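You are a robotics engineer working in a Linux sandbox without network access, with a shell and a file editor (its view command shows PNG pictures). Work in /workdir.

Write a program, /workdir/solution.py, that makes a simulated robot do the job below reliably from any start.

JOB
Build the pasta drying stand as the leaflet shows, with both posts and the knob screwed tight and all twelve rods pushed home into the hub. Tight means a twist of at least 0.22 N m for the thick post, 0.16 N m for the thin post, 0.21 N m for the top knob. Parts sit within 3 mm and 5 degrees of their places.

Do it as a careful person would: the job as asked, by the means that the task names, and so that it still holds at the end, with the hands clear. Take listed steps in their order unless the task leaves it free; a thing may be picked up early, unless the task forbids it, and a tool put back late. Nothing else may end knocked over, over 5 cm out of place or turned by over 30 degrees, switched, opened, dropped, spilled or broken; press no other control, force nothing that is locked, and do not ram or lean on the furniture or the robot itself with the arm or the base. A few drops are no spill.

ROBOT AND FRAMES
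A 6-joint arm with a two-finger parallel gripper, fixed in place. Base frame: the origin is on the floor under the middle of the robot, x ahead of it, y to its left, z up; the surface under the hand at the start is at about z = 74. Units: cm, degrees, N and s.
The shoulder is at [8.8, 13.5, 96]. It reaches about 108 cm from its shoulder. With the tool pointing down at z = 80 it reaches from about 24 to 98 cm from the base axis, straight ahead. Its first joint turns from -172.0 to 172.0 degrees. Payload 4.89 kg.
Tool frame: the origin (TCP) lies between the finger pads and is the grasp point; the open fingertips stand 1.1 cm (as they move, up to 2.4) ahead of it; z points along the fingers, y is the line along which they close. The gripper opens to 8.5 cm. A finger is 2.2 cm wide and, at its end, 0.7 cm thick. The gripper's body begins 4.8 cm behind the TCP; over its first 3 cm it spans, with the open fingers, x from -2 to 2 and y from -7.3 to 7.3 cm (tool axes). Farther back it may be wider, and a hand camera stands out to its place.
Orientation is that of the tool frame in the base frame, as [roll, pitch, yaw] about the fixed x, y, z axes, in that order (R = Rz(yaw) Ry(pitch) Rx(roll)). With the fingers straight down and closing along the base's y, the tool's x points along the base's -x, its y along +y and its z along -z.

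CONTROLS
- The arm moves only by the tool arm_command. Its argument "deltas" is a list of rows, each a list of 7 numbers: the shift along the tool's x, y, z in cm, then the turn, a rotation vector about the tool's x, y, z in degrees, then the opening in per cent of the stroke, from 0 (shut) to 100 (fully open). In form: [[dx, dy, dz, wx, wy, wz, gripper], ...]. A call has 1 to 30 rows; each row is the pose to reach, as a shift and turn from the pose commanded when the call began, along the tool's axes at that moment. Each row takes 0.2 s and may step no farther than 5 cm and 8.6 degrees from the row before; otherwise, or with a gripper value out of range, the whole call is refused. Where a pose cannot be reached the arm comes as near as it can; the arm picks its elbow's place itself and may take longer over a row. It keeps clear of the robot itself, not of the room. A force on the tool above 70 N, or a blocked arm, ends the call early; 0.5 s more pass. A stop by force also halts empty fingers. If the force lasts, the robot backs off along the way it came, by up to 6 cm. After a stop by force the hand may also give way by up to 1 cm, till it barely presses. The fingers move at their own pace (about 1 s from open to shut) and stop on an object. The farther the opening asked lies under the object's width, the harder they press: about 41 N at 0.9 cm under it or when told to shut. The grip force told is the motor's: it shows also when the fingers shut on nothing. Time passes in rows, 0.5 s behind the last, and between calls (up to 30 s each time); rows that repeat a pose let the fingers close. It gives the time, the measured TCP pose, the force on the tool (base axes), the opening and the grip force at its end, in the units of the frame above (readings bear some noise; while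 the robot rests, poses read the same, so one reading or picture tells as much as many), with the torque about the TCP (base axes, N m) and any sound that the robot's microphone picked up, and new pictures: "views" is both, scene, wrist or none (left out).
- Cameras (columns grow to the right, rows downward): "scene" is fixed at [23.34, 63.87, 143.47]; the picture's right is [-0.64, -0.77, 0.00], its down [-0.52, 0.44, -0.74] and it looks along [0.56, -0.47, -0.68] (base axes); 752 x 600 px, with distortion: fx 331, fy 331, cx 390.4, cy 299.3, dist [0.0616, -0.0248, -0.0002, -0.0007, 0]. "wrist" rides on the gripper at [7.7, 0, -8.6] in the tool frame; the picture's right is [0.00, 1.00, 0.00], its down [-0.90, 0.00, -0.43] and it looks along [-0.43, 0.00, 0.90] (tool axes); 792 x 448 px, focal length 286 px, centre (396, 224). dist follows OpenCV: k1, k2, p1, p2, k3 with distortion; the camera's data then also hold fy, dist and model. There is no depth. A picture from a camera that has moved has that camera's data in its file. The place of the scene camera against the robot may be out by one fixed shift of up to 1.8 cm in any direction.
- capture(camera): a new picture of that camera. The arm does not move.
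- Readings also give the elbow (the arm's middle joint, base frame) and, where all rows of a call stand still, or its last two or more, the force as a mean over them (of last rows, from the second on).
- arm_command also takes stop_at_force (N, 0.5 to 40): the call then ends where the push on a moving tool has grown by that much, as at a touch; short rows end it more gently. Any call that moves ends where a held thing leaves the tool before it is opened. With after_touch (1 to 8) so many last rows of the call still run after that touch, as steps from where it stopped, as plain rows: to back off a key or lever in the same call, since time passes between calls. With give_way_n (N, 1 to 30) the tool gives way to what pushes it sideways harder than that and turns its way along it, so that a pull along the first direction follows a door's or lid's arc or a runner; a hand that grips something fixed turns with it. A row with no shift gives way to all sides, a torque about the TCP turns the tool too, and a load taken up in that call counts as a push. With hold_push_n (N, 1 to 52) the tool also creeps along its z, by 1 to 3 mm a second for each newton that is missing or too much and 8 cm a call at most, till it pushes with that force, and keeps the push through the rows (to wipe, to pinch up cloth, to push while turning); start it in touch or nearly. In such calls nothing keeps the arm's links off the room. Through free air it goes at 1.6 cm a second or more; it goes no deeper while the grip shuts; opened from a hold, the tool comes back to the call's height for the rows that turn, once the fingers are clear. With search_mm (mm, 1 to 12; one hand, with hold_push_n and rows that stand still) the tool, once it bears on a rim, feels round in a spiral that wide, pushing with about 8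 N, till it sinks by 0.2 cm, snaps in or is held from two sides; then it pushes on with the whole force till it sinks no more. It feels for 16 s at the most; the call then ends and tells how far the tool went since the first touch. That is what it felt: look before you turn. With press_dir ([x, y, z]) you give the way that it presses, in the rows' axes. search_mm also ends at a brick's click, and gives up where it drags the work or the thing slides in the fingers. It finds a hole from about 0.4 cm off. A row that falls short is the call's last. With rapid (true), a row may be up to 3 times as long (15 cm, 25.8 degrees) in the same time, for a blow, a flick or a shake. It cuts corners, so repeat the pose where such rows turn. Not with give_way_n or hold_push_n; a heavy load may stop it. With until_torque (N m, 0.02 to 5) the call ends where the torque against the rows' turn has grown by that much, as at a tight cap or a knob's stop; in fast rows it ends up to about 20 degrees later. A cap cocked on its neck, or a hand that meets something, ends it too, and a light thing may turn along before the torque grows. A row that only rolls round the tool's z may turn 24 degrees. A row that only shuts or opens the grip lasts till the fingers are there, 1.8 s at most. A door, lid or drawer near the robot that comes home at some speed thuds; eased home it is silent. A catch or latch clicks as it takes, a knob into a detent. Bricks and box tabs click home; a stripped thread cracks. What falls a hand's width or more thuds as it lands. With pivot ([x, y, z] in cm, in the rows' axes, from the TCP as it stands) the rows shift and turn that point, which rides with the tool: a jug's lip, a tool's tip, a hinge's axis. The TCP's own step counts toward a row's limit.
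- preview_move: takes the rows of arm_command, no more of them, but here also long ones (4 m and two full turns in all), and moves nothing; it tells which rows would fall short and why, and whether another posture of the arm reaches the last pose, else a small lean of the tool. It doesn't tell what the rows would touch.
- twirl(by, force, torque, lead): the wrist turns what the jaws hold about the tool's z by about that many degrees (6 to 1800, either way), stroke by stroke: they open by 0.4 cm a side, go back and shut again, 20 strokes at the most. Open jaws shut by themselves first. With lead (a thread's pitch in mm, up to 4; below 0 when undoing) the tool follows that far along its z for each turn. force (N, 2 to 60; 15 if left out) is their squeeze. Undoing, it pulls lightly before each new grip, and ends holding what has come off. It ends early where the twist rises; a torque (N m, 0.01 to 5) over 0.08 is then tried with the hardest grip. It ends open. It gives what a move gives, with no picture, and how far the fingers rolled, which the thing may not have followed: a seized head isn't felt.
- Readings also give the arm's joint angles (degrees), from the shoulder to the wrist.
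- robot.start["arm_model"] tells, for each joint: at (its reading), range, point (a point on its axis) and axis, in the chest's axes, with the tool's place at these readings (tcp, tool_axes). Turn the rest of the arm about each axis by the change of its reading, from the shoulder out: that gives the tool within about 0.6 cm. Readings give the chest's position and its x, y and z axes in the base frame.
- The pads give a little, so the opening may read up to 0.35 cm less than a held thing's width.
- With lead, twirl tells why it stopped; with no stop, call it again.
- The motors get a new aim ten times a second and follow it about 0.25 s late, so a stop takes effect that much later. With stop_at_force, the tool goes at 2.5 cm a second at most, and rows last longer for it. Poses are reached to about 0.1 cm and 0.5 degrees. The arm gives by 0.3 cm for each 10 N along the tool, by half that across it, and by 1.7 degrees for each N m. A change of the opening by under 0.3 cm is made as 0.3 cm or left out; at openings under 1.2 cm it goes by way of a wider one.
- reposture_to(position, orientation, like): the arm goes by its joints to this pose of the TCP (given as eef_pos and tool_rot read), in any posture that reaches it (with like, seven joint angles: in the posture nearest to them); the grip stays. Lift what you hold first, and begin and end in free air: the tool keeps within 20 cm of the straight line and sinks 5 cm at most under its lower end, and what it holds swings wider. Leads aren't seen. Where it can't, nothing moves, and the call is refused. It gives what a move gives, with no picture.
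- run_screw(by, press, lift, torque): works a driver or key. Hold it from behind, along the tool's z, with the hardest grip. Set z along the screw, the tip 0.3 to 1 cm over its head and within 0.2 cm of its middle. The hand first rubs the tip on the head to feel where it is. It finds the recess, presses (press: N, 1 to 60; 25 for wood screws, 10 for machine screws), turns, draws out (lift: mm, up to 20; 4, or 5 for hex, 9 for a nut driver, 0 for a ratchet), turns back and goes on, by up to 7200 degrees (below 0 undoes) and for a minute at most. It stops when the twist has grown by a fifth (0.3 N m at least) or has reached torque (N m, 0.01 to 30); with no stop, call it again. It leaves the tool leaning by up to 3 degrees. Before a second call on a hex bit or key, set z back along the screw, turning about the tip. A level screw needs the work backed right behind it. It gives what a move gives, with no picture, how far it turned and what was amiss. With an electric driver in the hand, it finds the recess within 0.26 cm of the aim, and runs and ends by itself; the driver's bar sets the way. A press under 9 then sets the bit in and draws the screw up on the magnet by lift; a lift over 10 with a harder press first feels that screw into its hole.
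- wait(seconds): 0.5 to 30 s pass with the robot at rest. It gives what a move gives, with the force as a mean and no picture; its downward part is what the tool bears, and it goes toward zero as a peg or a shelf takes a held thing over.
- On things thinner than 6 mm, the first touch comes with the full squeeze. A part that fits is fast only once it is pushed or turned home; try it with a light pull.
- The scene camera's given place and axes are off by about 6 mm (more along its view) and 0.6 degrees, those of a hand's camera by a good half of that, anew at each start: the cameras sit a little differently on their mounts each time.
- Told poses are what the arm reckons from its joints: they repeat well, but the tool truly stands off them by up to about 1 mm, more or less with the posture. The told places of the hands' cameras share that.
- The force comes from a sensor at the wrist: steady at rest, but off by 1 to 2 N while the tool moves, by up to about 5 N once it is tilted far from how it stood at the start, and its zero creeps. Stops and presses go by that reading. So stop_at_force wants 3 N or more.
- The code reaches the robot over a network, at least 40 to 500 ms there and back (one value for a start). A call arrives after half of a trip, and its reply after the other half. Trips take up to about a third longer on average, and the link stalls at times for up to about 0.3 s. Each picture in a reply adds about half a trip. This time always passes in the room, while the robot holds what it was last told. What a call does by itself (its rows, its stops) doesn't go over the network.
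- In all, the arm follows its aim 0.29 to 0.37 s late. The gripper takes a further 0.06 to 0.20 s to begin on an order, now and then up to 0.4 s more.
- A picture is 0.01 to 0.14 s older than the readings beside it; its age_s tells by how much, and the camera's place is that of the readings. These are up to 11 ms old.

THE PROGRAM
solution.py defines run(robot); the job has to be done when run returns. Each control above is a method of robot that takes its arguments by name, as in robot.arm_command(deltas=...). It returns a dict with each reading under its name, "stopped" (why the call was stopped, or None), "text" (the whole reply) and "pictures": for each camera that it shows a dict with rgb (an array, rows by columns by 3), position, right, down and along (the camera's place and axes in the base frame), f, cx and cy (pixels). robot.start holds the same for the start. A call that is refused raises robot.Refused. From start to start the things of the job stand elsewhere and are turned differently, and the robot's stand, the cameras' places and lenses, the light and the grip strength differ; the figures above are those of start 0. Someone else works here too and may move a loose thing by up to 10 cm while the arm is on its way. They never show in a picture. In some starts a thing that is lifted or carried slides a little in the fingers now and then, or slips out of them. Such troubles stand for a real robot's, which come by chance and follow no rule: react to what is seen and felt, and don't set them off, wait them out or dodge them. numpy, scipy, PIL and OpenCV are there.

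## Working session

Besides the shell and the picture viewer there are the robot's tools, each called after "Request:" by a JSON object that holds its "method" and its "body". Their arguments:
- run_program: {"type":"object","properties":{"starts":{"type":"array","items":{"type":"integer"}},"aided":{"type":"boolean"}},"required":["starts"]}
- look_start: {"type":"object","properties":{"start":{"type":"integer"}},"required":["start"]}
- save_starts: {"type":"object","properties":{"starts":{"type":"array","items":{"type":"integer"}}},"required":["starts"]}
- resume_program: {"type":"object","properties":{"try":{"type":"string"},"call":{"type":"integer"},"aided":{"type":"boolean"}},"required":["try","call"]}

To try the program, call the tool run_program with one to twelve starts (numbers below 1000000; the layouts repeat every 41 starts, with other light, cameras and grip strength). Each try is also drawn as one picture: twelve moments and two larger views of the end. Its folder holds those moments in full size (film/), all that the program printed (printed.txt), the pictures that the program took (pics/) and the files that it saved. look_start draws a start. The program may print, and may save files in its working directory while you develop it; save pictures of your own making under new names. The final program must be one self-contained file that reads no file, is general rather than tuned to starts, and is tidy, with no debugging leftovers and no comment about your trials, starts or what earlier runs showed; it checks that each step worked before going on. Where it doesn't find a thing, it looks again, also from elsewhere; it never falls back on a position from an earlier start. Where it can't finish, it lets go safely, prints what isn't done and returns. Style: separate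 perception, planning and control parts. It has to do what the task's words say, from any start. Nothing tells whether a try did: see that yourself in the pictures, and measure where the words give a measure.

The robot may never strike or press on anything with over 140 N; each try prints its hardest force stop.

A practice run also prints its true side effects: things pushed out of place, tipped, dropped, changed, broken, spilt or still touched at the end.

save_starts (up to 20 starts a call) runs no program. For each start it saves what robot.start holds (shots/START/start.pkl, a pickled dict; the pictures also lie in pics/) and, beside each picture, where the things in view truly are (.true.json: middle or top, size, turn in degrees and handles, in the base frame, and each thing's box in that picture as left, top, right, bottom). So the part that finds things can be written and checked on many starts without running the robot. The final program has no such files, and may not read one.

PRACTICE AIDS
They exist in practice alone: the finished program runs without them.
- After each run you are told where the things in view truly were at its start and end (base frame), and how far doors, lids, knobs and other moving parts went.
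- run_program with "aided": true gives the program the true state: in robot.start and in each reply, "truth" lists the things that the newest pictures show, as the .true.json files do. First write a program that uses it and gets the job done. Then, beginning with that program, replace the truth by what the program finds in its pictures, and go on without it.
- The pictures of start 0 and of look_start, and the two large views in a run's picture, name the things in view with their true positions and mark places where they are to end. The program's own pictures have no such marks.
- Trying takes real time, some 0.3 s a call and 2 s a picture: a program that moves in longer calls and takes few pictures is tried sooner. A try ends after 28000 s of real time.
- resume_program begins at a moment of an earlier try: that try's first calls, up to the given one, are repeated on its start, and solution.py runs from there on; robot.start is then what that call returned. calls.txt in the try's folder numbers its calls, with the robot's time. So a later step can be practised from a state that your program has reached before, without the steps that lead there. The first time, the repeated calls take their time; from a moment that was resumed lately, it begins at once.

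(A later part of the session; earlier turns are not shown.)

```bash
cd /workdir; sed -n 1,420p src/20_perception.py
```

```text
# =============================================================================
# Perception
# =============================================================================

# Takes log RGB to tones: log brightness, log red/green and log blue/green.
MIX = np.array([[1 / 3, 1, 0], [1 / 3, -1, -1], [1 / 3, 0, 1]], np.float32)
# Mean and spread of each colour's tones, against those of the table top.
COLOURS = {
    "table": ((-0.10, 0.00, 0.00), (0.22, 0.03, 0.04)),
    "white": ((0.45, 0.035, -0.01), (0.16, 0.03, 0.04)),
    "dark": ((-1.00, 0.04, -0.02), (0.30, 0.06, 0.06)),
    "tile": ((0.00, 0.26, -0.11), (0.30, 0.05, 0.04)),
    "blue": ((-0.30, -0.27, 0.44), (0.35, 0.10, 0.13)),
    "red": ((-0.35, 0.80, -0.07), (0.40, 0.20, 0.08)),
    "brass": ((-0.30, 0.26, -0.62), (0.50, 0.08, 0.15)),
    "wood": ((-0.35, 0.32, -0.32), (0.35, 0.06, 0.08)),
    "beige": ((0.18, 0.16, -0.23), (0.24, 0.035, 0.055)),
}
# The thick post's dark wood takes in the other browns, as its sheen and shade do.
WALNUT = ((-0.85, 0.32, -0.17), (0.45, 0.08, 0.13))

# How far a thing may be from where it is expected: shifts in cm, then turns in degrees.
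ON_TABLE = np.array([3, 3, 0.02, 0.1, 0.1, 20])
ON_STUD = np.array([0.3, 0.3, 0.5, 0.3, 0.3, 0.3])
ANYHOW = np.array([3, 3, 1, 10, 10, 20])
IN_HOLE = np.array([0.1, 0.1, 1, 3, 3, 0.1])
IN_FINGERS = np.array([0.5, 0.03, 0.5, 0.3, 2, 0.3])
IN_PINCH = np.array([1, 0.3, 1, 3, 10, 5])
MOUNT_SLACK = np.array([0.4, 0.4, 0.6, 0.4, 0.4, 0.4])


def sample(image, pixels):
    return map_coordinates(image, [pixels[..., 1], pixels[..., 0]], np.float32, order=1, mode="nearest")


def tones_of(rgb):
    return np.log(rgb + 6) @ MIX


def colour_shares(tones):
    """For each colour, an image of the belief, from 0 to 255, that a pixel has it."""
    def weight(mean, spread):
        distance = (((tones - np.float32(mean)) / np.float32(spread)) ** 2).sum(axis=2)
        return (1 + distance / 8) ** -5.5 / float(np.prod(spread))

    weights, walnut = {name: weight(*model) for name, model in COLOURS.items()}, weight(*WALNUT)
    total = sum(weights.values())
    shares = {name: w / total for name, w in weights.items()}
    shares["walnut"] = (walnut + weights["wood"] + weights["tile"]) / (walnut + total)
    return {name: (255 * share).astype(np.uint8) for name, share in shares.items()}


class Camera:
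    """What all wrist pictures share: the mount's error and the light's colour on the table."""

    def __init__(self):
        self.error = np.zeros(6)
        self.tint = None

    def table_colour(self, tones):
        """The table's tone in one picture, taken from its smooth, grey areas."""
        smooth = cv2.GaussianBlur(tones[..., 0], (0, 0), 1.5)
        rough = cv2.blur(abs(cv2.Laplacian(smooth, -1)), (15, 15))
        calm = tones[:250:2, ::2][rough[:250:2, ::2] < 0.008]
        tint = np.zeros(2) if self.tint is None else self.tint
        grey = calm
        for width in (0.2, 0.08, 0.04) if self.tint is None else (0.04,):
            near = calm[abs(calm[:, 1:] - tint).max(axis=1) < width]
            if len(near) > 500:
                grey, tint = near, np.median(near[:, 1:], axis=0)
        if len(grey) == 0:
            grey = tones.reshape(-1, 3)
        return np.array([np.percentile(grey[:, 0], 45), *(tint if self.tint is None else self.tint)])


class View:
    """One wrist picture, with where it was taken from."""

    def __init__(self, picture, tool, opening, camera):
        self.camera, self.tool = camera, tool
        self.told = Pose(np.array(picture["position"], float),
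                         np.column_stack([picture[k] for k in ("right", "down", "along")]))
        self.focal, self.middle = picture["f"], np.array([picture["cx"], picture["cy"]])
        rgb = cv2.GaussianBlur(np.asarray(picture["rgb"], np.float32), (0, 0), 0.7)
        self.size = np.array(rgb.shape[1::-1])
        self.planes = cv2.split(np.rint(rgb).astype(np.uint8))
        tones = tones_of(rgb)
        self.table = camera.table_colour(tones)
        self.shares = colour_shares(tones - np.float32(self.table))
        self.hand = [box(tool, *spans) for spans in finger_boxes(opening)]
        self.hand.append(box(tool, (-2, 2), (-7.3, 7.3), (-9, -5.4)))

    @property
    def pose(self):
        return self.told @ small_motion(self.camera.error)

    def project(self, points):
        q = self.pose.local(points)
        return self.middle + self.focal * q[..., :2] / np.maximum(q[..., 2:], 0.01)

    def sees(self, points, solids=()):
        (u, v), eye = np.moveaxis(self.project(points), -1, 0), self.pose.p
        seen = (u > 2) & (u < self.size[0] - 3) & (v > 2) & (v < self.size[1] - 3)
        framed = points[seen]
        seen[seen] = ~np.any([solid.hides(eye, framed) for solid in (*self.hand, *solids)], axis=0)
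        return seen

    def colour_at(self, colour, points):
        u, v = np.moveaxis(np.clip(np.rint(self.project(points)), 0, self.size - 1).astype(int), -1, 0)
        return self.shares[colour][v, u] / 255

    def rgb_at(self, pixels):
        return np.stack([sample(plane, pixels) for plane in self.planes], axis=-1)

    def brightness_at(self, points):
        return tones_of(self.rgb_at(self.project(points)))[..., 0]

    def signal_at(self, pixels):
        """Brightness and two colour differences, in units of the table's brightness."""
        return self.rgb_at(pixels) @ (MIX * [1, 1.5, 1.5]) / np.exp(self.table[0])


# ---- finding things by colour and shape -------------------------------------

def grid(middle, reach, step):
    """Points on the table within a distance of a place."""
    ticks = np.arange(-reach, reach + step / 2, step)
    offsets = np.stack([*np.meshgrid(ticks, ticks), np.zeros((len(ticks),) * 2)], axis=-1).reshape(-1, 3)
    return flat(middle) + Z * TABLE + offsets[norm(offsets, axis=1) <= reach]


def colour_seen(views, colour, points, solids=()):
    """The mean belief in a colour at points, over the views that see them; 0 if none does."""
    total, count = np.zeros((2, *points.shape[:-1]))
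    for view in views:
        seen = view.sees(points, solids)
        total += seen * view.colour_at(colour, points)
        count += seen
    return total / np.maximum(count, 1)


def contrast(views, colour, probes, solids):
    """How much more of a colour each candidate has just inside its outline than just outside."""
    total = weight = 0
    for view in views:
        inner, outer = probes(view.pose.p)
        seen = view.sees(inner, solids) & view.sees(outer, solids)
        gain = seen * (view.colour_at(colour, inner) - view.colour_at(colour, outer))
        trust = seen.mean(axis=-1) ** 3
        total = total + trust * gain.sum(axis=-1) / np.maximum(seen.sum(axis=-1), 1)
        weight = weight + trust
    return total / np.maximum(weight, 0.5)


def cylinder_outline(eye, centres, axes, length, radius, sides):
    """Points round the outlines of many cylinders as seen from an eye."""
    sight = centres - eye
    side = unit(np.cross(axes, sight))
    front = np.cross(side, axes) * -np.sign(dot(axes, sight) + 1e-9)[:, None]
    arc = np.radians([30, 70, 110, 150])
    flank = np.linspace(-0.8, 0.8, sides)
    around = np.concatenate([arc, -arc, np.zeros(sides), np.full(sides, np.pi)])[:, None]
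    along = np.concatenate([np.ones(4), -np.ones(4), flank, flank])[:, None]
    return (centres[:, None] + axes[:, None] * along * length / 2
            + radius * (side[:, None] * np.cos(around) + front[:, None] * np.sin(around)))


def likeness(views, part, centres, axes, solids=()):
    """How well the pictures show the part at each of many places."""
    gap, sides = np.clip(0.25 * part.radius, 0.3, 0.8), int(part.length / 2) + 1

    def probes(some, eye):
        return [cylinder_outline(eye, centres[some], axes[some], part.length + 2 * grow, part.radius + grow, sides)
                for grow in (-gap, gap)]

    batches = [slice(i, i + 2000) for i in range(0, len(centres), 2000)]
    return np.concatenate([[], *(contrast(views, part.colour, partial(probes, some), solids) for some in batches)])


def candidates(views, part, area, floor=0.0, tilt=0, solids=(), most=1):
    """The likeliest places of a part that rests at a height over the area, its axis tilted so far from upright."""
    ways = heading(np.arange(0, 360, 30 if tilt else 360)) * np.sin(np.radians(tilt)) + Z * np.cos(np.radians(tilt))
    centres = area + Z * (floor + part.rise(ways[0]))
    probes = heading(np.arange(0, 360, 90)) * 0.85 * part.radius if part.radius > 6 else np.zeros((1, 3))
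    centres = centres[colour_seen(views, part.colour, centres[:, None] + probes, solids).mean(axis=1) > 0.3]
    if tilt == 90:
        centres, axes = lines_through(centres, part)
    else:
        centres, axes = np.repeat(centres, len(ways), axis=0), np.tile(ways, (len(centres), 1))
        for share in (0.4, -0.4) if part.radius < 6 else ():
            keep = colour_seen(views, part.colour, centres + share * part.length * axes, solids) > 0.3
            centres, axes = centres[keep], axes[keep]
    scores, found = likeness(views, part, centres, axes, solids), []
    while len(found) < most and np.any(scores > 0.35):
        best = scores.argmax()
        found.append(Thing.about(part, centres[best], axes[best]))
        scores[found[-1].solids()[0].distance(centres) < 0.4] = 0
    return found


def lines_through(spots, part):
    """The middles and directions of level lines, as long as a part, that run through the spots."""
    tree, ways = KDTree(spots), heading(np.arange(0, 180, min(15, 50 * part.radius / part.length)))
    centres, axes = np.repeat(spots, len(ways), axis=0), np.tile(ways, (len(spots), 1))
    gaps = np.zeros(len(centres))
    for share in (0.42, -0.42, 0.14, -0.14, 0.28, -0.28, 0.35, -0.35):
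        gaps += tree.query(centres + share * part.length * axes, distance_upper_bound=0.4)[0] > 0.4
        centres, axes, gaps = centres[gaps < 2], axes[gaps < 2], gaps[gaps < 2]
    return centres, axes


def find_table(views, near):
    """The frame in the middle of the table top, x pointing away from the robot."""
    ticks = np.arange(-130, 131.0)
    cells = np.stack([*np.meshgrid(ticks, ticks, indexing="ij"), np.zeros((len(ticks),) * 2)], axis=-1)
    middle = flat(near) + Z * TABLE
    top = colour_seen(views, "table", cells + middle).astype(np.float32)
    size, best = np.array(TABLE_SIZE[::-1], int), (-np.inf, None)
    for yaw in azimuth(near) + np.arange(-80, 80, 1.0):
        turned = sample(top, (cells @ turn(Z * yaw).T)[..., 1::-1] - ticks[0])
        inner, whole, outer = (cv2.boxFilter(turned, -1, tuple(map(int, size + grow)), normalize=False)
                               for grow in (-5, 1, 7))
        score = (whole - inner) - (outer - whole)
        cell = np.unravel_index(score.argmax(), score.shape)
        best = max(best, (score[cell], upright(upright(middle, yaw).world(cells[cell]), yaw)), key=lambda b: b[0])
    return best[1]


def find_leaflet(views, area):
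    """The frame on the leaflet's lower edge, or None."""
    slope = np.array([np.sin(np.radians(LEAFLET_LEAN)), 0, np.cos(np.radians(LEAFLET_LEAN))])
    spots = area[colour_seen(views, "white", area + Z * 0.5) > 0.3]
    yaws = np.arange(0, 360, 2.0)
    spots, backs = np.repeat(spots, len(yaws), axis=0), np.tile(heading(yaws), (len(spots), 1))

    def on_sheet(sideways, up):
        return (spots[:, None] + np.cross(Z, backs)[:, None] * np.array(sideways)[:, None]
                + (backs * slope[0] + Z * slope[2])[:, None] * np.array(up)[:, None])

    for sideways, up, colour in ((19, 0.8, "white"), (-19, 0.8, "white"), (0, -2.5, "table")):
        keep = colour_seen(views, colour, on_sheet([sideways], [up])[:, 0]) > 0.3
        spots, backs = spots[keep], backs[keep]
    if len(spots) == 0:
        return None
    edge, rise = np.linspace(-19, 19, 9), np.linspace(2, LEAFLET_SLANT - 3, 6)

    def border(grow):
        flank = np.full(6, LEAFLET_WIDTH / 2 + grow)
        return on_sheet([*edge, *flank, *-flank], [*np.full(9, -grow), *rise, *rise])

    scores = contrast(views, "white", lambda eye: (border(-0.6), border(0.8)), ())
    best = scores.argmax()
    return upright(spots[best], azimuth(backs[best])) if scores[best] > 0.4 else None


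# ---- measuring things by their edges ----------------------------------------

def outline(view, thing):
    """Points on a thing's visible outline and bore, with their outward normals in the picture."""
    frame, solids, pieces = thing.frame, thing.solids(), []
    circle = heading(np.arange(0, 360, 7.5))
    for i, lump in enumerate(thing.part.lumps):
        rings = np.vstack([circle * r + Z * h for h, r in lump])
        pieces.append((rings, 1, solids[:i] + solids[i + 1:len(thing.part.lumps)]))
    if thing.part.hole:
        height, radius = thing.part.hole
        pieces.append((circle * radius + Z * height * (frame.local(view.pose.p)[2] > 0), -1, []))
    points, normals = [np.zeros((0, 3))], [np.zeros((0, 2))]
    for rings, outward, own in pieces:
        rings = frame.world(rings)
        rings = rings[view.pose.local(rings)[:, 2] > 1]
        if len(rings) < 3:
            continue
        pixels = view.project(rings)
        hull = cv2.convexHull(pixels.astype(np.float32), returnPoints=False)[:, 0]
        hull = np.append(hull, hull[0])
        steps = np.diff(pixels[hull], axis=0)
        run = np.append(0, np.cumsum(norm(steps, axis=1)))
        marks = np.linspace(0, run[-1], int(np.clip(run[-1] / 3, 12, 150)), endpoint=False)
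        spots = np.column_stack([np.interp(marks, run, c) for c in rings[hull].T])
        along = unit(steps[np.searchsorted(run, marks, "right") - 1])
        seen = view.sees(spots, own)
        points.append(spots[seen])
        normals.append(outward * along[seen, ::-1] * [1, -1])
    return np.vstack(points), np.vstack(normals)


@dataclass
class Edges:
    """Where a picture shows edges near a thing's outline."""
    points: np.ndarray     # on the outline
    slopes: np.ndarray     # pixels along the normal for each cm that a point moves
    offsets: np.ndarray    # pixels from the outline to the edge
    weights: np.ndarray

    def rows(self, frame):
        """How the outline's offsets change with a small motion in a frame."""
        twist = np.radians(np.cross(self.points - frame.p, self.slopes))
        return np.hstack([self.slopes @ frame.R, twist @ frame.R])

    @property
    def met(self):
        """Which points of the outline lie on an edge of the right colour."""
        return (abs(self.offsets) < np.maximum(1.2, 0.09 * norm(self.slopes, axis=1))) & (self.weights > 0.25)

    def support(self):
        return self.met.sum() / max(len(self.met), 12)


def find_edges(view, thing, reach, solids=()):
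    """Looks across the outline, up to reach cm to either side, for the part's edge."""
    points, normals = outline(view, thing)
    seen = view.sees(points, solids)
    points, normals = points[seen], normals[seen]
    pose, pixels = view.pose, view.project(points)
    scale = view.focal / pose.local(points)[:, 2:]
    slopes = scale * np.column_stack([normals, -dot(normals, pixels - view.middle) / view.focal]) @ pose.R.T
    width = np.maximum(reach * scale, 2.0)
    span = np.ceil(width.max(initial=0)) + 4
    steps = np.arange(-span, span + 0.25, 0.5)
    lines = pixels[:, None] + normals[:, None] * steps[:, None]
    change = 2 * norm(gaussian_filter1d(view.signal_at(lines), 1.4, axis=1, order=1), axis=-1)
    own = gaussian_filter1d(sample(view.shares[thing.part.colour], lines) / 255, 1.5, axis=1)
    inside, outside = np.roll(own, 5, axis=1), np.roll(own, -5, axis=1)
    merit = np.minimum(change / 0.05, 1) * (0.4 * inside + 0.6 * np.maximum(inside - outside, 0) + 0.05)
    peaks = (change >= np.roll(change, 1, axis=1)) & (change > np.roll(change, -1, axis=1))
    merit *= peaks & (abs(steps) <= width)
    best = np.argmax(merit * np.sqrt(change) * (1 - 0.4 * (steps / width) ** 2), axis=1)
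    i, best = np.arange(len(best)), np.clip(best, 1, len(steps) - 2)
    before, peak, after = (change[i, best + k] for k in (-1, 0, 1))
    shift = 0.5 * (after - before) / np.maximum(2 * peak - before - after, 1e-9)
    return Edges(points, slopes, steps[best] + 0.5 * np.clip(shift, -1, 1), merit[i, best])


def agreement(view, thing, solids=()):
    """A thing's support if each way that its outline faces counts alike, a rod's ends as much as its sides."""
    edges = find_edges(view, thing, 0.15, solids)
    ways = unit(edges.slopes)
    shares = 1 / np.maximum((ways @ ways.T > 0.85).sum(axis=1), 5)
    return shares @ edges.met / max(shares.sum(), 1)


def robust_step(rows, offsets, weights, x, slack):
    """A least-squares step that discounts stray edges and keeps x within its slack."""
    step = np.zeros(len(x))
    for scale in (8, 4, 2, 1, 0.7, 0.5, 0.5):
        w = weights / (1 + ((offsets - rows @ step) / scale) ** 2) / 2
        step = np.linalg.solve((rows.T * w) @ rows + np.diag(slack ** -2.0),
                               (rows.T * w) @ offsets - x / slack ** 2)
    return step


def fit(views, thing, slack, solids=(), frame=None, reach=0.8):
    """Moves a thing, within its slack in a frame, onto the pictures' edges. Gives its support too."""
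    frame = frame or upright(thing.centre)
    x = np.zeros(6)
    for narrowing in (1, 0.5, 0.25, 0.15, 0.15):
        moved = thing.moved(frame @ small_motion(x) @ frame.inverse())
        found = [find_edges(view, moved, reach * narrowing, solids) for view in views]
        edges = Edges(*(np.concatenate(c) for c in zip(*(vars(e).values() for e in found))))
        pivot = frame.shifted(frame.R @ x[:3])
        x = x + robust_step(edges.rows(pivot), edges.offsets, edges.weights, x, slack)
    return thing.moved(frame @ small_motion(x) @ frame.inverse()), edges.support()


def fit_loose(view, guess, solids):
    """Fits a part that rests on or over the table, if it lies also farther along its axis. Gives its support too."""
    fits = [fit([view], guess.slid(by), ON_TABLE, solids) for by in ((0, 1.2, -1.2) if guess.lying else (0,))]
    return max(fits, key=lambda f: agreement(view, f[0], solids))


def fit_mounted(views, place, solids):
    """Fits a part on its stud or in its hole, where it may stand out a little. Gives its support too."""
    slack, frame = IN_HOLE if place.part is ROD else ON_STUD, place.slid(HOLE_DEPTH / 2).frame
    fits = [fit(views, place.slid(by), slack, solids, frame, 0.6) for by in (0, 0.8, 1.6)]
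    return max(fits, key=lambda f: f[1])


def calibrate(camera, views, things, solids=()):
    """Finds the camera mount's error from upright things seen in several views; refines them too."""
    slack = np.concatenate([MOUNT_SLACK, np.full(2 * len(things), 5.0)])
    for reach in (1.5, 0.8, 0.4, 0.2, 0.15):
        rows, offsets, weights = [], [], []
        for view, (i, thing) in product(views, enumerate(things)):
            edges = find_edges(view, thing, reach, solids)
            block = np.zeros((len(edges.offsets), len(slack)))
            block[:, :6] = -edges.rows(view.pose)
            block[:, 6 + 2 * i:8 + 2 * i] = edges.slopes[:, :2]
            rows.append(block)
            offsets.append(edges.offsets)
            weights.append(edges.weights)
        x = np.concatenate([camera.error, np.zeros(2 * len(things))])
        step = robust_step(np.vstack(rows), np.concatenate(offsets), np.concatenate(weights), x, slack)
        camera.error = camera.error + step[:6]
        things = [replace(t, base=t.base + [*d, 0]) for t, d in zip(things, step[6:].reshape(-1, 2))]
    return things


def stud_contrast(views, thing, solids=()):
    """How strongly something stands out where the thing's stud should be."""
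    spots = thing.base + thing.axis * np.linspace(thing.part.length + 0.3, thing.part.stud - 0.2, 8)[:, None]
    side, strengths = across(thing.axis)[0], [0.0]
    for view in views:
        seen = spots[view.sees(spots, [*solids, thing.solids()[0]])]
        lines = view.signal_at(view.project(seen[:, None] + side * np.arange(-0.7, 0.8, 0.1)[:, None]))[..., 0]
        strengths.extend(abs(np.diff(lines, 2)).sum(axis=1))
    return np.mean(strengths)


def right_way_round(views, thing, solids=()):
    """Tells the top end of a lying part from its bottom."""
    both = (thing, thing.reversed())
    if thing.part.stud:
        return max(both, key=lambda t: stud_contrast(views, t, solids))
    if thing.part is KNOB:
        return max((fit(views, t, ON_TABLE, solids, reach=0.5) for t in both), key=lambda f: f[1])[0]
    return thing


def fit_fallen(views, guess, solids):
```

```bash
cd /workdir; sed -n 420,520p src/20_perception.py; cat src/30_planning.py
```

```text
def fit_fallen(views, guess, solids):
    """Fits a part that may have come to rest tilted or overturned.

    Gives its support too, less some doubt: more for a small part, whose tilt hardly shows.
    """
    leans = Z * np.array([[-0.45], [-0.2], [0.2], [0.45]]) if guess.lying else 0.55 * heading(np.arange(0, 360, 60))
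    best = fit(views, guess, ANYHOW, solids)
    for lean in leans if best[1] < 0.7 else ():
        tilted = Thing.about(guess.part, guess.centre, unit(guess.axis + lean))
        best = max(best, fit(views, tilted, ANYHOW, solids, reach=1.2), key=lambda f: f[1])
    thing, support = best
    if thing.part is HUB:
        overturned, other = fit(views, thing.reversed(), ANYHOW, solids)
        thing, support = (overturned, other) if other > support + 0.14 else best
    return thing, support - (0.25 if thing.part in (COLLAR, KNOB) else 0.06)


def credible(views, thing, solids):
    """Whether a fitted thing clears the table and, if it is as thin as a rod, stands out by its colour too."""
    if thing.centre[2] - thing.part.rise(thing.axis) < TABLE - 0.3:
        return False
    return thing.part is not ROD or likeness(views, ROD, thing.centre[None], thing.axis[None], solids)[0] > 0.5


def find_parts(views, part, area, solids, most, floors, fallen=False):
    """Looks for loose parts that rest on floors at some heights over the table."""
    tilts = [0] * (part is not ROD) + [90] * (part.radius < 2) + [20, 45] * (fallen and part in (THICK, THIN))
    guesses = [guess for floor, tilt in product(floors, tilts)
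               for guess in candidates(views, part, area, floor, tilt, solids, most + 1)]
    fits = [fit(views, guess, ON_TABLE, solids) for guess in guesses if guess.lying or guess.axis[2] > 0.99]
    fits += [fit_fallen(views, guess, solids) for guess in guesses if fallen]
    found = []
    for thing, support in sorted(fits, key=lambda f: -f[1]):
        new = all(other.solids()[0].distance(thing.centre) > 0.4 for other in found)
        if support > 0.55 and new and credible(views, thing, solids):
            found.append(right_way_round(views, thing, solids) if thing.lying else thing)
    return found[:most]


def hole_phase(views, hub, solids=()):
    """The azimuth of one of the hub's side holes, from the dark spots round its rim; or None."""
    angles, wave = np.arange(0, 360, 0.5), 0
    ways = heading(angles)
    for view in views:
        spots = hub.base + ways * HUB.radius + Z * (HOLE_HEIGHT + np.array([-0.25, 0, 0.25]))[:, None, None]
        tone = view.brightness_at(spots).mean(axis=0)
        tone = tone - gaussian_filter1d(tone, 30, mode="wrap")
        aside = wrap(angles - azimuth(view.pose.p - hub.base))
        window = np.cos(np.radians(2 * aside)) ** 2 * (abs(aside) < 45) * view.sees(spots[1], solids)
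        wave -= np.sum(window * tone * np.exp(1j * np.radians(RODS * angles))) / max(window.sum(), 30)
    return np.degrees(np.angle(wave)) / RODS if abs(wave) > 0.1 * len(views) else None


def hole_offset(view, mouth, out):
    """How far to the left of its expected place a hole in the hub's rim is seen; or None."""
    plane = np.array([np.cross(Z, out), Z])
    shifts = np.array(list(product(np.arange(-1.2, 1.21, 0.02), np.arange(-0.3, 0.31, 0.05))))
    rays = heading(np.linspace(-10, 190, 15))[:, :2] @ plane
    inner, outer = (view.brightness_at(mouth + (shifts @ plane)[:, None] + rays * radius)
                    for radius in (HOLE_RADIUS - 0.07, HOLE_RADIUS + 0.07))
    scores = np.sort(outer - inner, axis=1)[:, :10].mean(axis=1)
    facing = unit(view.pose.p - mouth) @ out > 0.4
    return shifts[scores.argmax(), 0] if facing and scores.max() > 0.25 else None


def fit_held(view, guess, slack=None):
    """Fits a held part, given and returned in the tool frame."""
    if slack is None:
        slack = IN_PINCH if abs(guess.axis[1]) > 0.7 else IN_FINGERS
    return fit([view], guess.moved(view.tool), slack, frame=view.tool @ PADS, reach=0.6)[0].moved(view.tool.inverse())


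def held_agreement(view, held):
    return agreement(view, held.moved(view.tool))


def refit_held(view, before):
    """Finds a held part again, however it may have slid between the pads; or None."""
    steps = np.arange(-2, 2.1, 0.25)
    slides = [before.moved(view.tool @ PADS @ small_motion(np.array([x, 0, z, 0, tip, 0])) @ PADS.inverse())
              for x, z, tip in product(steps, steps, range(-40, 41, 5))]
    scores = likeness([view], before.part, *np.array([(t.centre, t.axis) for t in slides]).swapaxes(0, 1))
    near, far = fit_held(view, before), fit_held(view, slides[scores.argmax()].moved(view.tool.inverse()))
    seems = far if held_agreement(view, far) > held_agreement(view, near) + 0.15 else near
    if held_agreement(view, seems) < 0.35:
        return None
    eye, ends = view.tool.local(view.pose.p), [(before.at(h), seems.at(h)) for h in (0, seems.part.length)]
    return seems if any(norm(np.cross(unit(a - eye), b - a)) > 0.12 for a, b in ends) else before


# =============================================================================
# Planning
# =============================================================================

BASE_AXIS, SHOULDER_HEIGHT = np.array([6.0, 0.0, 0.0]), 96.0
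UPPER_ARM, FOREARM, WRIST_OFFSET, WRIST_LINK, HAND = 42.5, 39.2, 13.4, 10.0, 24.2
BODY = [Solid(upright(BASE_AXIS + Z * 50), np.array([13, 13, 50]), True),       # the robot's pedestal
        Solid(upright([-11, -15, 90]), np.array([4.5, 4.5, 90]), True)]         # the mast that stands on it
MAST_BEARING = -85.0     # the hand clears the mast up to here at any reach
ROLL_LIMIT = 171.0
MARGIN = 2.0             # the robot passes things at this distance where it can
STANDOFF = 9.0           # the hand looks at a part from this far behind its grasp
LET_GO = 4.0             # it draws back this far from a part that it has set in place
LIFT = Z * 3.0           # a part leaves the table, and comes back to it, by this step
OVERHANG = 11.5          # a rod that is held farther from its end cannot be steered into its hole
HOVER = 1.2              # a held part waits this far before its stud or hole


def wrist_axes(places, pointing):
    """The wrist's centre, the normal of the arm's plane and the direction of the last wrist link."""
    centre = places - HAND * pointing
    reach = np.maximum(norm(flat(centre - BASE_AXIS), axis=-1), WRIST_OFFSET)
    left = heading(azimuth(centre - BASE_AXIS) - np.degrees(np.arcsin(WRIST_OFFSET / reach)) + 90)
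    return centre, left, unit(np.cross(pointing, left))


def roll_of(places, turns):
    """The angle of the arm's last joint."""
    link, front = wrist_axes(places, turns[..., 2])[2], -turns[..., 0]
    return np.degrees(np.arctan2(dot(np.cross(link, front), turns[..., 2]), dot(link, front)))


def rolled(places, pointing, roll):
    """Tool orientations with the fingers pointing a given way and the last joint at a given angle."""
    link, a = wrist_axes(places, pointing)[2], np.radians(roll)[..., None]
    x = -link * np.cos(a) - np.cross(pointing, link) * np.sin(a)
    return np.stack([x, np.cross(pointing, x), pointing], axis=-1)


def arm_spheres(places, turns):
    """Spheres that cover the arm's links at tool poses, their radii, and which poses are in reach."""
    pointing = turns[..., 2]
    centre, left, link = wrist_axes(places, pointing)
    shoulder = BASE_AXIS + Z * SHOULDER_HEIGHT
    wrist = centre - WRIST_LINK * link - WRIST_OFFSET * left
    span = norm(wrist - shoulder, axis=-1, keepdims=True)
    way = (wrist - shoulder) / span
    foot = (span ** 2 + UPPER_ARM ** 2 - FOREARM ** 2) / (2 * span)
    elbow = shoulder + way * foot + np.cross(way, left) * np.sqrt(np.maximum(UPPER_ARM ** 2 - foot ** 2, 0))
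    reached = ((span[:, 0] < UPPER_ARM + FOREARM - 0.45) & (span[:, 0] > 22) & (abs(dot(pointing, left)) < 0.85)
               & (abs(roll_of(places, turns)) <= ROLL_LIMIT))
    links = [((shoulder + elbow) / 2 + 13.5 * left, elbow + 13.5 * left, 4, 6.5),
             (elbow + 8 * left, elbow, 2, 6.8), (elbow, wrist, 14, 6.9),
             (wrist - 1.5 * left, centre - WRIST_LINK * link, 4, 5.2),
             (centre - (WRIST_LINK + 2) * link, centre, 4, 5.3),
             (centre - 2 * pointing, places - 9.5 * pointing, 6, 4.7)]
    spheres = np.stack([a + (b - a) * t for a, b, n, _ in links for t in np.linspace(0, 1, n)], axis=1)
    return spheres, np.concatenate([np.full(n, r) for _, _, n, r in links]), reached


def hand_spheres(opening):
    """Spheres in the tool frame that cover the fingers and the camera, and their radii."""
    points, radii = [np.array([8.2, 0, -9.7]), np.array([4.5, 0, -11.5])], [3.9, 3.0]
    for spans in finger_boxes(opening):
        ticks = [np.linspace(low, high, int((high - low) / 1.6) + 2) for low, high in spans]
        corners = list(product(*ticks))
        points += corners
        radii += [0.0 if spans[0][1] < 1.5 else 0.6] * len(corners)
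    return np.array(points), np.array(radii)


def clearance(places, turns, opening, solids, load=None):
    """The least gap between the robot, with what it holds, and the solids; -9 where out of reach."""
    spheres, radii, reached = arm_spheres(places, turns)
    points, sizes = hand_spheres(opening)
    if load is not None:
        shell = load.shell()
        points, sizes = np.vstack([points, shell]), np.append(sizes, np.zeros(len(shell)))
    gaps = np.full(len(places), 9.0)
    hand = places[:, None] + points @ np.swapaxes(turns, 1, 2)
    for centres, margins in ((spheres, radii), (hand, sizes)):
        middle = centres.mean(axis=1)
        extent = norm(centres - middle[:, None], axis=-1).max(axis=1) + margins.max() + 3
        for solid in solids:
            near = reached & (solid.distance(middle) < extent)
            if near.any():
                gaps[near] = np.minimum(gaps[near], (solid.distance(centres[near]) - margins).min(axis=1))
        gaps[(centres[..., 2] - margins).min(axis=1) < TABLE + 0.05] = -1
    return np.where(reached, gaps, -9.0)


def unpack(poses):
    return np.array([pose.p for pose in poses]), np.array([pose.R for pose in poses])


def between(start, goal, step, degrees=7.5):
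    """Poses along a straight line, start left out, on which the last joint keeps within its range."""
    first, last = roll_of(*unpack([start, goal]))
    count = int(np.ceil(max(norm(goal.p - start.p) / step, 1)))
    while True:
        t = np.linspace(0, 1, count + 1)
        places = start.p + (goal.p - start.p) * t[:, None]
        pointing = unit(start.R[:, 2] + (goal.R[:, 2] - start.R[:, 2]) * t[:, None])
        turns = rolled(places, pointing, first + (last - first) * t)
        widest = norm(turn_vector(np.swapaxes(turns[:-1], 1, 2) @ turns[1:]), axis=1).max()
        if widest <= degrees or count > 200:
            return [Pose(*pose) for pose in zip(places[1:], turns[1:])]
        count = max(count + 1, int(count * widest / degrees))


def carried(pose, shift, lean=0.0, roll=0.0):
    """A tool pose after a shift, with the last joint and the fingers' direction changed only as told."""
    place, joint = pose.p + shift, np.clip(roll_of(pose.p, pose.R) + roll, -ROLL_LIMIT + 0.1, ROLL_LIMIT - 0.1)
    return Pose(place, rolled(place, unit(pose.R[:, 2] + lean), joint))


def detour(start, goal, free):
    """The corners of the shortest way with one plain step away from each end; or None."""
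    def vias(end):
        shifts = [Z * rise for rise in (4, 8, 13, 19, 25, 32, 39)] + [-end.R[:, 2] * 8]
        shifts += [Z * rise + heading(azimuth(end.p - BASE_AXIS) + side) * far for rise, far, side
                   in product((3, 12, 22, 32), (8, 16), (180, 120, -120, 60, -60, 0))]
        return [(0.0, end)] + [(norm(shift) + 0.5 * norm(flat(shift)), carried(end, shift)) for shift in shifts]

    pairs = sorted(product(vias(start), vias(goal)), key=lambda ab: ab[0][0] + ab[1][0] + norm(ab[0][1].p - ab[1][1].p))
    known, tries = {start: True, goal: True}, 0
    for (_, a), (_, b) in pairs:
        for via, leg in ((a, (start, a)), (b, (b, goal))):
            if via not in known:
                known[via] = free(*leg)
        if known[a] and known[b]:
            if free(a, b):
                return [via for via in (a, b) if via not in (start, goal)] + [goal]
            tries += 1
            if tries > 200:
                break
    return None


def ramble(start, goal, free):
    """The corners of a way found by random steps from both ends; or None."""
    random, trees = np.random.default_rng(0), ([[start]], [[goal]])
    for i in range(1500):
        own, other = trees[i % 2], trees[1 - i % 2]
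        branch, size = own[random.integers(len(own))], random.uniform(0.3, 1.5)
        step = carried(branch[-1], size * random.normal([0, 0, 2], 6), size * random.normal(0, 0.15, 3),
                       size * random.normal(0, 20))
        if step.R[2, 2] > -0.5 or not free(branch[-1], step):
            continue
        own.append(branch + [step])
        link = min(other, key=lambda b: norm(b[-1].p - step.p))
        if free(step, link[-1]):
            way, corners = (own[-1] + link[::-1])[::1 if i % 2 == 0 else -1], []
            while len(way) > 1:
                way = way[max(k for k in range(1, len(way)) if k == 1 or free(way[0], way[k])):]
                corners.append(way[0])
            return corners
    return None


def route(start, goal, opening, solids, load=None):
    """The corners of a short, low way clear of the solids, the goal last; or None.

    The way keeps a margin; near an end that is tight itself, it need only be no tighter.
    """
    ends = clearance(*unpack([start, goal]), opening, solids, load)
    if ends[1] < -2:
        return None

    def free(a, b, near):
        places, turns = unpack(between(a, b, 1.0, 5))
        away = norm(places[:, None] - [start.p, goal.p], axis=-1)
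        need = np.maximum(ends, -0.3) - 0.15 + 0.2 * np.maximum(away - near, 0)
        gaps = clearance(places, turns, opening, solids, load)
        return np.all((gaps >= np.minimum(need.min(axis=1), MARGIN)) | (away[:, 0] < 1.1) & (ends[0] < -2))

    for search, near in ((detour, 0), (detour, 8), (ramble, 8)):
        corners = search(start, goal, partial(free, near=near))
        if corners:
            return corners
    return None


def way_out(pose, opening, solids):
    """The nearest pose in a straight line at which the open fingers are clear of a part between them; or None."""
    x, z = pose.R[:, 0], pose.R[:, 2]
    for shift in (-5 * z, -8 * z, 5.5 * x, -5.5 * x):
        gaps = clearance(*unpack([pose, *between(pose, pose.shifted(shift), 0.5)]), opening, solids)
        if gaps.min() > max(gaps[0] - 0.2, -1) and gaps[-1] > 1.2:
            return pose.shifted(shift)
    return None


@dataclass(frozen=True, eq=False)
class Grasp:
    thing: Thing
    pose: Pose
    held: Thing          # the part in the tool frame
    opening: float       # on the way in
    width: float         # when shut on the part
    cost: float

    def carried_to(self, thing):
        """The same grasp on the part at a slightly different place."""
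        R = swing(self.thing.axis, thing.axis)
        pose = Pose(thing.centre + R @ (self.pose.p - self.thing.centre), R @ self.pose.R)
        return replace(self, thing=thing, pose=pose)


def backed_off(pose, by):
    return pose.shifted(-pose.R[:, 2] * by)


def rim_pinch(yaw, flip, lean, height):
    """A tool pose, in the dish's frame, with the fingertips to both sides of its wall."""
    out, a = heading(yaw), np.radians(lean)
    z, x = -Z * np.cos(a) - out * np.sin(a), flip * np.cross(Z, out)
    return Pose(out * (6.75 + 0.22 * height) + Z * height - z * fingertip(0), np.column_stack([x, np.cross(z, x), z]))


def rim_grasps(dish):
    """Pinches of the dish's wall. A hand that leans more than the wall does tips the dish up as it shuts."""
    for yaw, flip, lean in product(range(0, 360, 15), (1, -1), DISH_SLOPE + np.arange(0, 43, 7)):
        height = max(0.8, 0.15 + 1.85 * np.sin(np.radians(lean)))
        held = Thing(DISH, np.zeros(3), Z).moved(rim_pinch(yaw, flip, DISH_SLOPE, height).inverse())
        yield Grasp(dish, dish.frame @ rim_pinch(yaw, flip, lean, height), held, 2.2, 0.47, lean - DISH_SLOPE)


def scoop(yaw, flip, tip, bite, opening):
    """A tool pose, in the hub's frame, with a finger reaching by bite past the rim on the boss's side."""
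    out, a = heading(yaw), np.radians(tip)
    z, x, pad = Z * np.sin(a) - out * np.cos(a), flip * np.cross(Z, out), Z * np.cos(a) + out * np.sin(a)
    place = out * HUB.radius + Z * HUB.length + pad * (0.15 - opening / 2) + z * (bite - fingertip(opening))
    return Pose(place, np.column_stack([x, np.cross(z, x), z]))


def scoop_grasps(hub):
    """Grasps of an overturned hub by its faces. The lower finger tips it up as the hand shuts."""
    for yaw, flip, tip, bite in product(range(0, 360, 10), (1, -1), (10, 20, 28, 33, 38, 43), (0.6, 1.6)):
        held = Thing(HUB, np.zeros(3), Z).moved(scoop(yaw, flip, 0, bite + 0.3, HUB.length + 0.3).inverse())
        pose = hub.frame @ scoop(yaw, flip, tip, bite, STROKE)
        yield Grasp(hub, pose, held, STROKE, HUB.length, 2 * tip - 10 * bite + 16)


def top_grasps(thing):
    """Grasps from above of a standing part, the hub by its boss."""
    height, width = {THICK: (6.0, 3.6), THIN: (7.8, 2.8), HUB: (0, 3.8),
                     COLLAR: (0, 2.75), KNOB: (0.9, 3.25)}[thing.part]
    floor = HUB.length if thing.part is HUB else 0
    for yaw, lean in product(range(0, 360, 15), range(-50, 51, 10)):
        R = pointing_down(yaw, lean)
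        tip = Z * max(height, floor + 0.15 + 1.12 * abs(R[2, 0])) + heading(yaw) * np.clip(lean / 60, -0.65, 0.65)
        pose = thing.frame @ Pose(tip - R[:, 2] * fingertip(width), R)
        yield Grasp(thing, pose, thing.moved(pose.inverse()), width + 1.7, width, max(0.2 * lean, -0.4 * lean))


def side_grasp(thing, height, front, lean, bank, cost):
    """A grasp across a lying part; the tool's -x heads along front times its axis.

    It is of no use unless the table lets the pads reach past the part's middle.
    """
    width = 2 * thing.part.radius
    R = turn(thing.axis * bank) @ pointing_down(azimuth(front * thing.axis), lean)
    spot = thing.at(height)
    floor = max(TABLE, spot[2] - REST_DEPTH) if thing.part is ROD else TABLE
    room = (spot[2] - floor - 0.15 - 1.12 * abs(R[2, 0]) - (width / 2 + 1.3) * abs(R[2, 1])) / -R[2, 2]
    past = min(1.0, room)
    bite = past * np.cos(np.radians(lean)) + 1.12 * abs(np.sin(np.radians(lean)))
    pose = Pose(spot - R[:, 2] * (fingertip(width) - past), R)
    opening = width + (1.2 if thing.part is ROD else 1.8)
    cost += 15 * (1 - past) if bite > 0.25 else np.inf
    return Grasp(thing, pose, thing.moved(pose.inverse()), opening, width, cost)


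def grasps(thing):
    part = thing.part
    if part is DISH:
        return list(rim_grasps(thing))
    if thing.overturned:
        return list(scoop_grasps(thing))
    if not thing.lying:
        return list(top_grasps(thing))
    if part is ROD:
        return [side_grasp(rod, height, front, lean, bank,
                           2 * abs(height - 6.3) + 8 * (front > 0) + 0.3 * abs(lean) + 0.4 * abs(bank))
                for rod, height, front, lean, bank in product(
                    (thing, thing.reversed()), (6.3, 5.2, 7.4, 8.5, 10, 12.5, 14.2), (-1, 1),
                    (0, 12, -12, 22, -22, 32, -32, 42, -42, -52), (0, 15, -15))]
    return [side_grasp(thing, share * part.length, front, lean, bank,
                       (lean / 12) ** 2 + 0.5 * max(lean, 0) + 25 * (0.72 - share) + 0.4 * abs(bank))
            for share, front, lean, bank in product(
                (0.72, 0.5, 0.3), (1, -1), (-50, -45, -38, -30, -22, -11, 0, 11, 22, 30, 38), (0, 20, -20))]


def strain(poses, gaps):
    """A cost for tool poses that are tight or near the last joint's limits."""
    return 12 * np.maximum(1.2 - gaps, 0) ** 2 + (abs(roll_of(*unpack(poses))) / 110) ** 3


def least_gap(poses, shifts, opening, solids):
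    """The clearance of each pose, the least over some shifts of it."""
    places, turns = unpack(poses)
    return np.min([clearance(places + shift(turns), turns, opening, solids) for shift in shifts], axis=0)


def lead_of(target):
    """The shift from a part's place in the stand to where it waits just clear of its stud or hole."""
    return target.axis * (HOVER + (HOLE_DEPTH if target.part is ROD else stud_end(target.part) - level(target.part)))


def plan_placing(grasp, held, target, lead, solids):
    """The cost and the tool pose of the best way to set a part, given in the tool frame, at a target; or None."""
    if lead[2] < HOVER and norm(held.base) > OVERHANG:
        return None
    hand = held.frame.inverse()
    first = azimuth(Z @ target.frame.R) - azimuth(hand.R @ (Z @ grasp.pose.R)) if target.lying else 0
    spins = np.arange(0, 360, ROD_FACET if target.lying else 10)
    poses = [target.frame @ upright(np.zeros(3), first + spin) @ hand for spin in spins]
    poses = [pose for pose in poses if angle(pose.R[:, 2], -Z) < 70]
    if not poses:
        return None
    places, turns = unpack(poses)
    gaps = least_gap(poses, (lambda R: 0, lambda R: lead, lambda R: -LET_GO * R[..., 2]), grasp.opening, solids)
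    rolling = abs(roll_of(places, turns) - roll_of(grasp.pose.p, grasp.pose.R))
    costs = strain(poses, gaps) + rolling / 90 + (angle(turns[..., 2], -Z) / 12) ** 2
    costs[gaps < 0.05] = np.inf
    return (costs.min(), poses[costs.argmin()]) if np.isfinite(costs.min()) else None


def plan_transfer(thing, target, lead, solids, failed=()):
    """The best grasp of a thing with which it can be set at a target, with the cost of it all; or None.

    Tool poses like those at which a grasp has failed come last.
    """
    options = grasps(thing)
    poses = [grasp.pose for grasp in options]
    gaps = least_gap(poses, [lambda R, by=by: -by * R[..., 2] for by in (0, 4, STANDOFF)], options[0].opening, solids)
    costs = np.array([grasp.cost for grasp in options]) + strain(poses, gaps)
    places, turns = unpack(poses)
    for pose in failed:
        costs += 50 * (norm(places - pose.p, axis=1) < 3) * (angle(turns[..., 2], pose.R[:, 2]) < 13)
    best, least, tried = None, np.inf, 0
    for i in np.argsort(costs):
        if costs[i] >= least or tried > 25:
            break
        placing = gaps[i] >= 0.1 and plan_placing(options[i], options[i].held, target, lead, solids)
        tried += bool(placing)
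        if placing and costs[i] + placing[0] < least:
            least = costs[i] + placing[0]
            best = replace(options[i], cost=least)
    return best


def roomy_spots(area, table, solids, most=5):
    """Places on the table, well apart, that are within easy reach and far from all things."""
    edge = (np.array(TABLE_SIZE) / 2 - abs(table.local(area)[:, :2])).min(axis=1)
    room = np.min([solid.distance(area + Z * 2) for solid in solids] + [edge], axis=0)
    merit, spots = np.minimum(room, 15) - 0.4 * np.maximum(abs(norm(flat(area - BASE_AXIS), axis=1) - 60) - 12, 0), []
    merit[room < 8] = -np.inf
    while len(spots) < most and np.isfinite(merit.max()):
        spots.append(area[merit.argmax()])
        merit[norm(area - spots[-1], axis=1) < 10] = -np.inf
    return spots


def laid_at(thing, spots):
    """The ways that a thing can be left at the spots: as it rests now, or an overturned hub righted on its rim."""
    ways = heading(np.arange(0, 360, 60))
    if thing.overturned:
        ways = unit(ways * 0.8 + Z)
    elif not thing.lying:
        ways = [Z]
    return [Thing.about(thing.part, spot + Z * thing.part.rise(way), way) for spot, way in product(spots, ways)]


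def plan_shift(thing, target, spots, solids, later_solids, limit):
    """A place to which a thing can be moved now and from which it can be taken to its target later; or None.

    Neither move may cost more than the limit.
    """
    best, least = None, np.inf
    for place in laid_at(thing, spots):
        onward = plan_transfer(place, target, lead_of(target), later_solids)
        there = onward and onward.cost < min(least, limit) and plan_transfer(thing, place, LIFT, solids)
        if there and there.cost < limit and onward.cost + 0.3 * there.cost < least:
            best, least = place, onward.cost + 0.3 * there.cost
    return best


def viewpoints(target, distance, leans, solids, opening, load=None):
    """Free tool poses that have a target near the middle of the picture, the least twisted first."""
    poses = []
    for lean, side in product(leans, (0, 40, -40, 80, -80, 120, -120, 155, -155)):
        R = pointing_down(azimuth(target - BASE_AXIS) + side, lean)
        poses.append(Pose(target - R @ [7.7 - 0.3 * distance, 0, 0.95 * distance - 8.6], R))
    gaps = clearance(*unpack(poses), opening, solids, load)
    return [pose for pose, gap in zip(poses, gaps) if gap > 2]


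def overview(bearing, radius):
    """A tool pose high over the table."""
    bearing = max(bearing, MAST_BEARING)
    return Pose(BASE_AXIS + heading(bearing) * radius + Z * (TABLE + 42), pointing_down(bearing, 5 * (radius > 70)))
```

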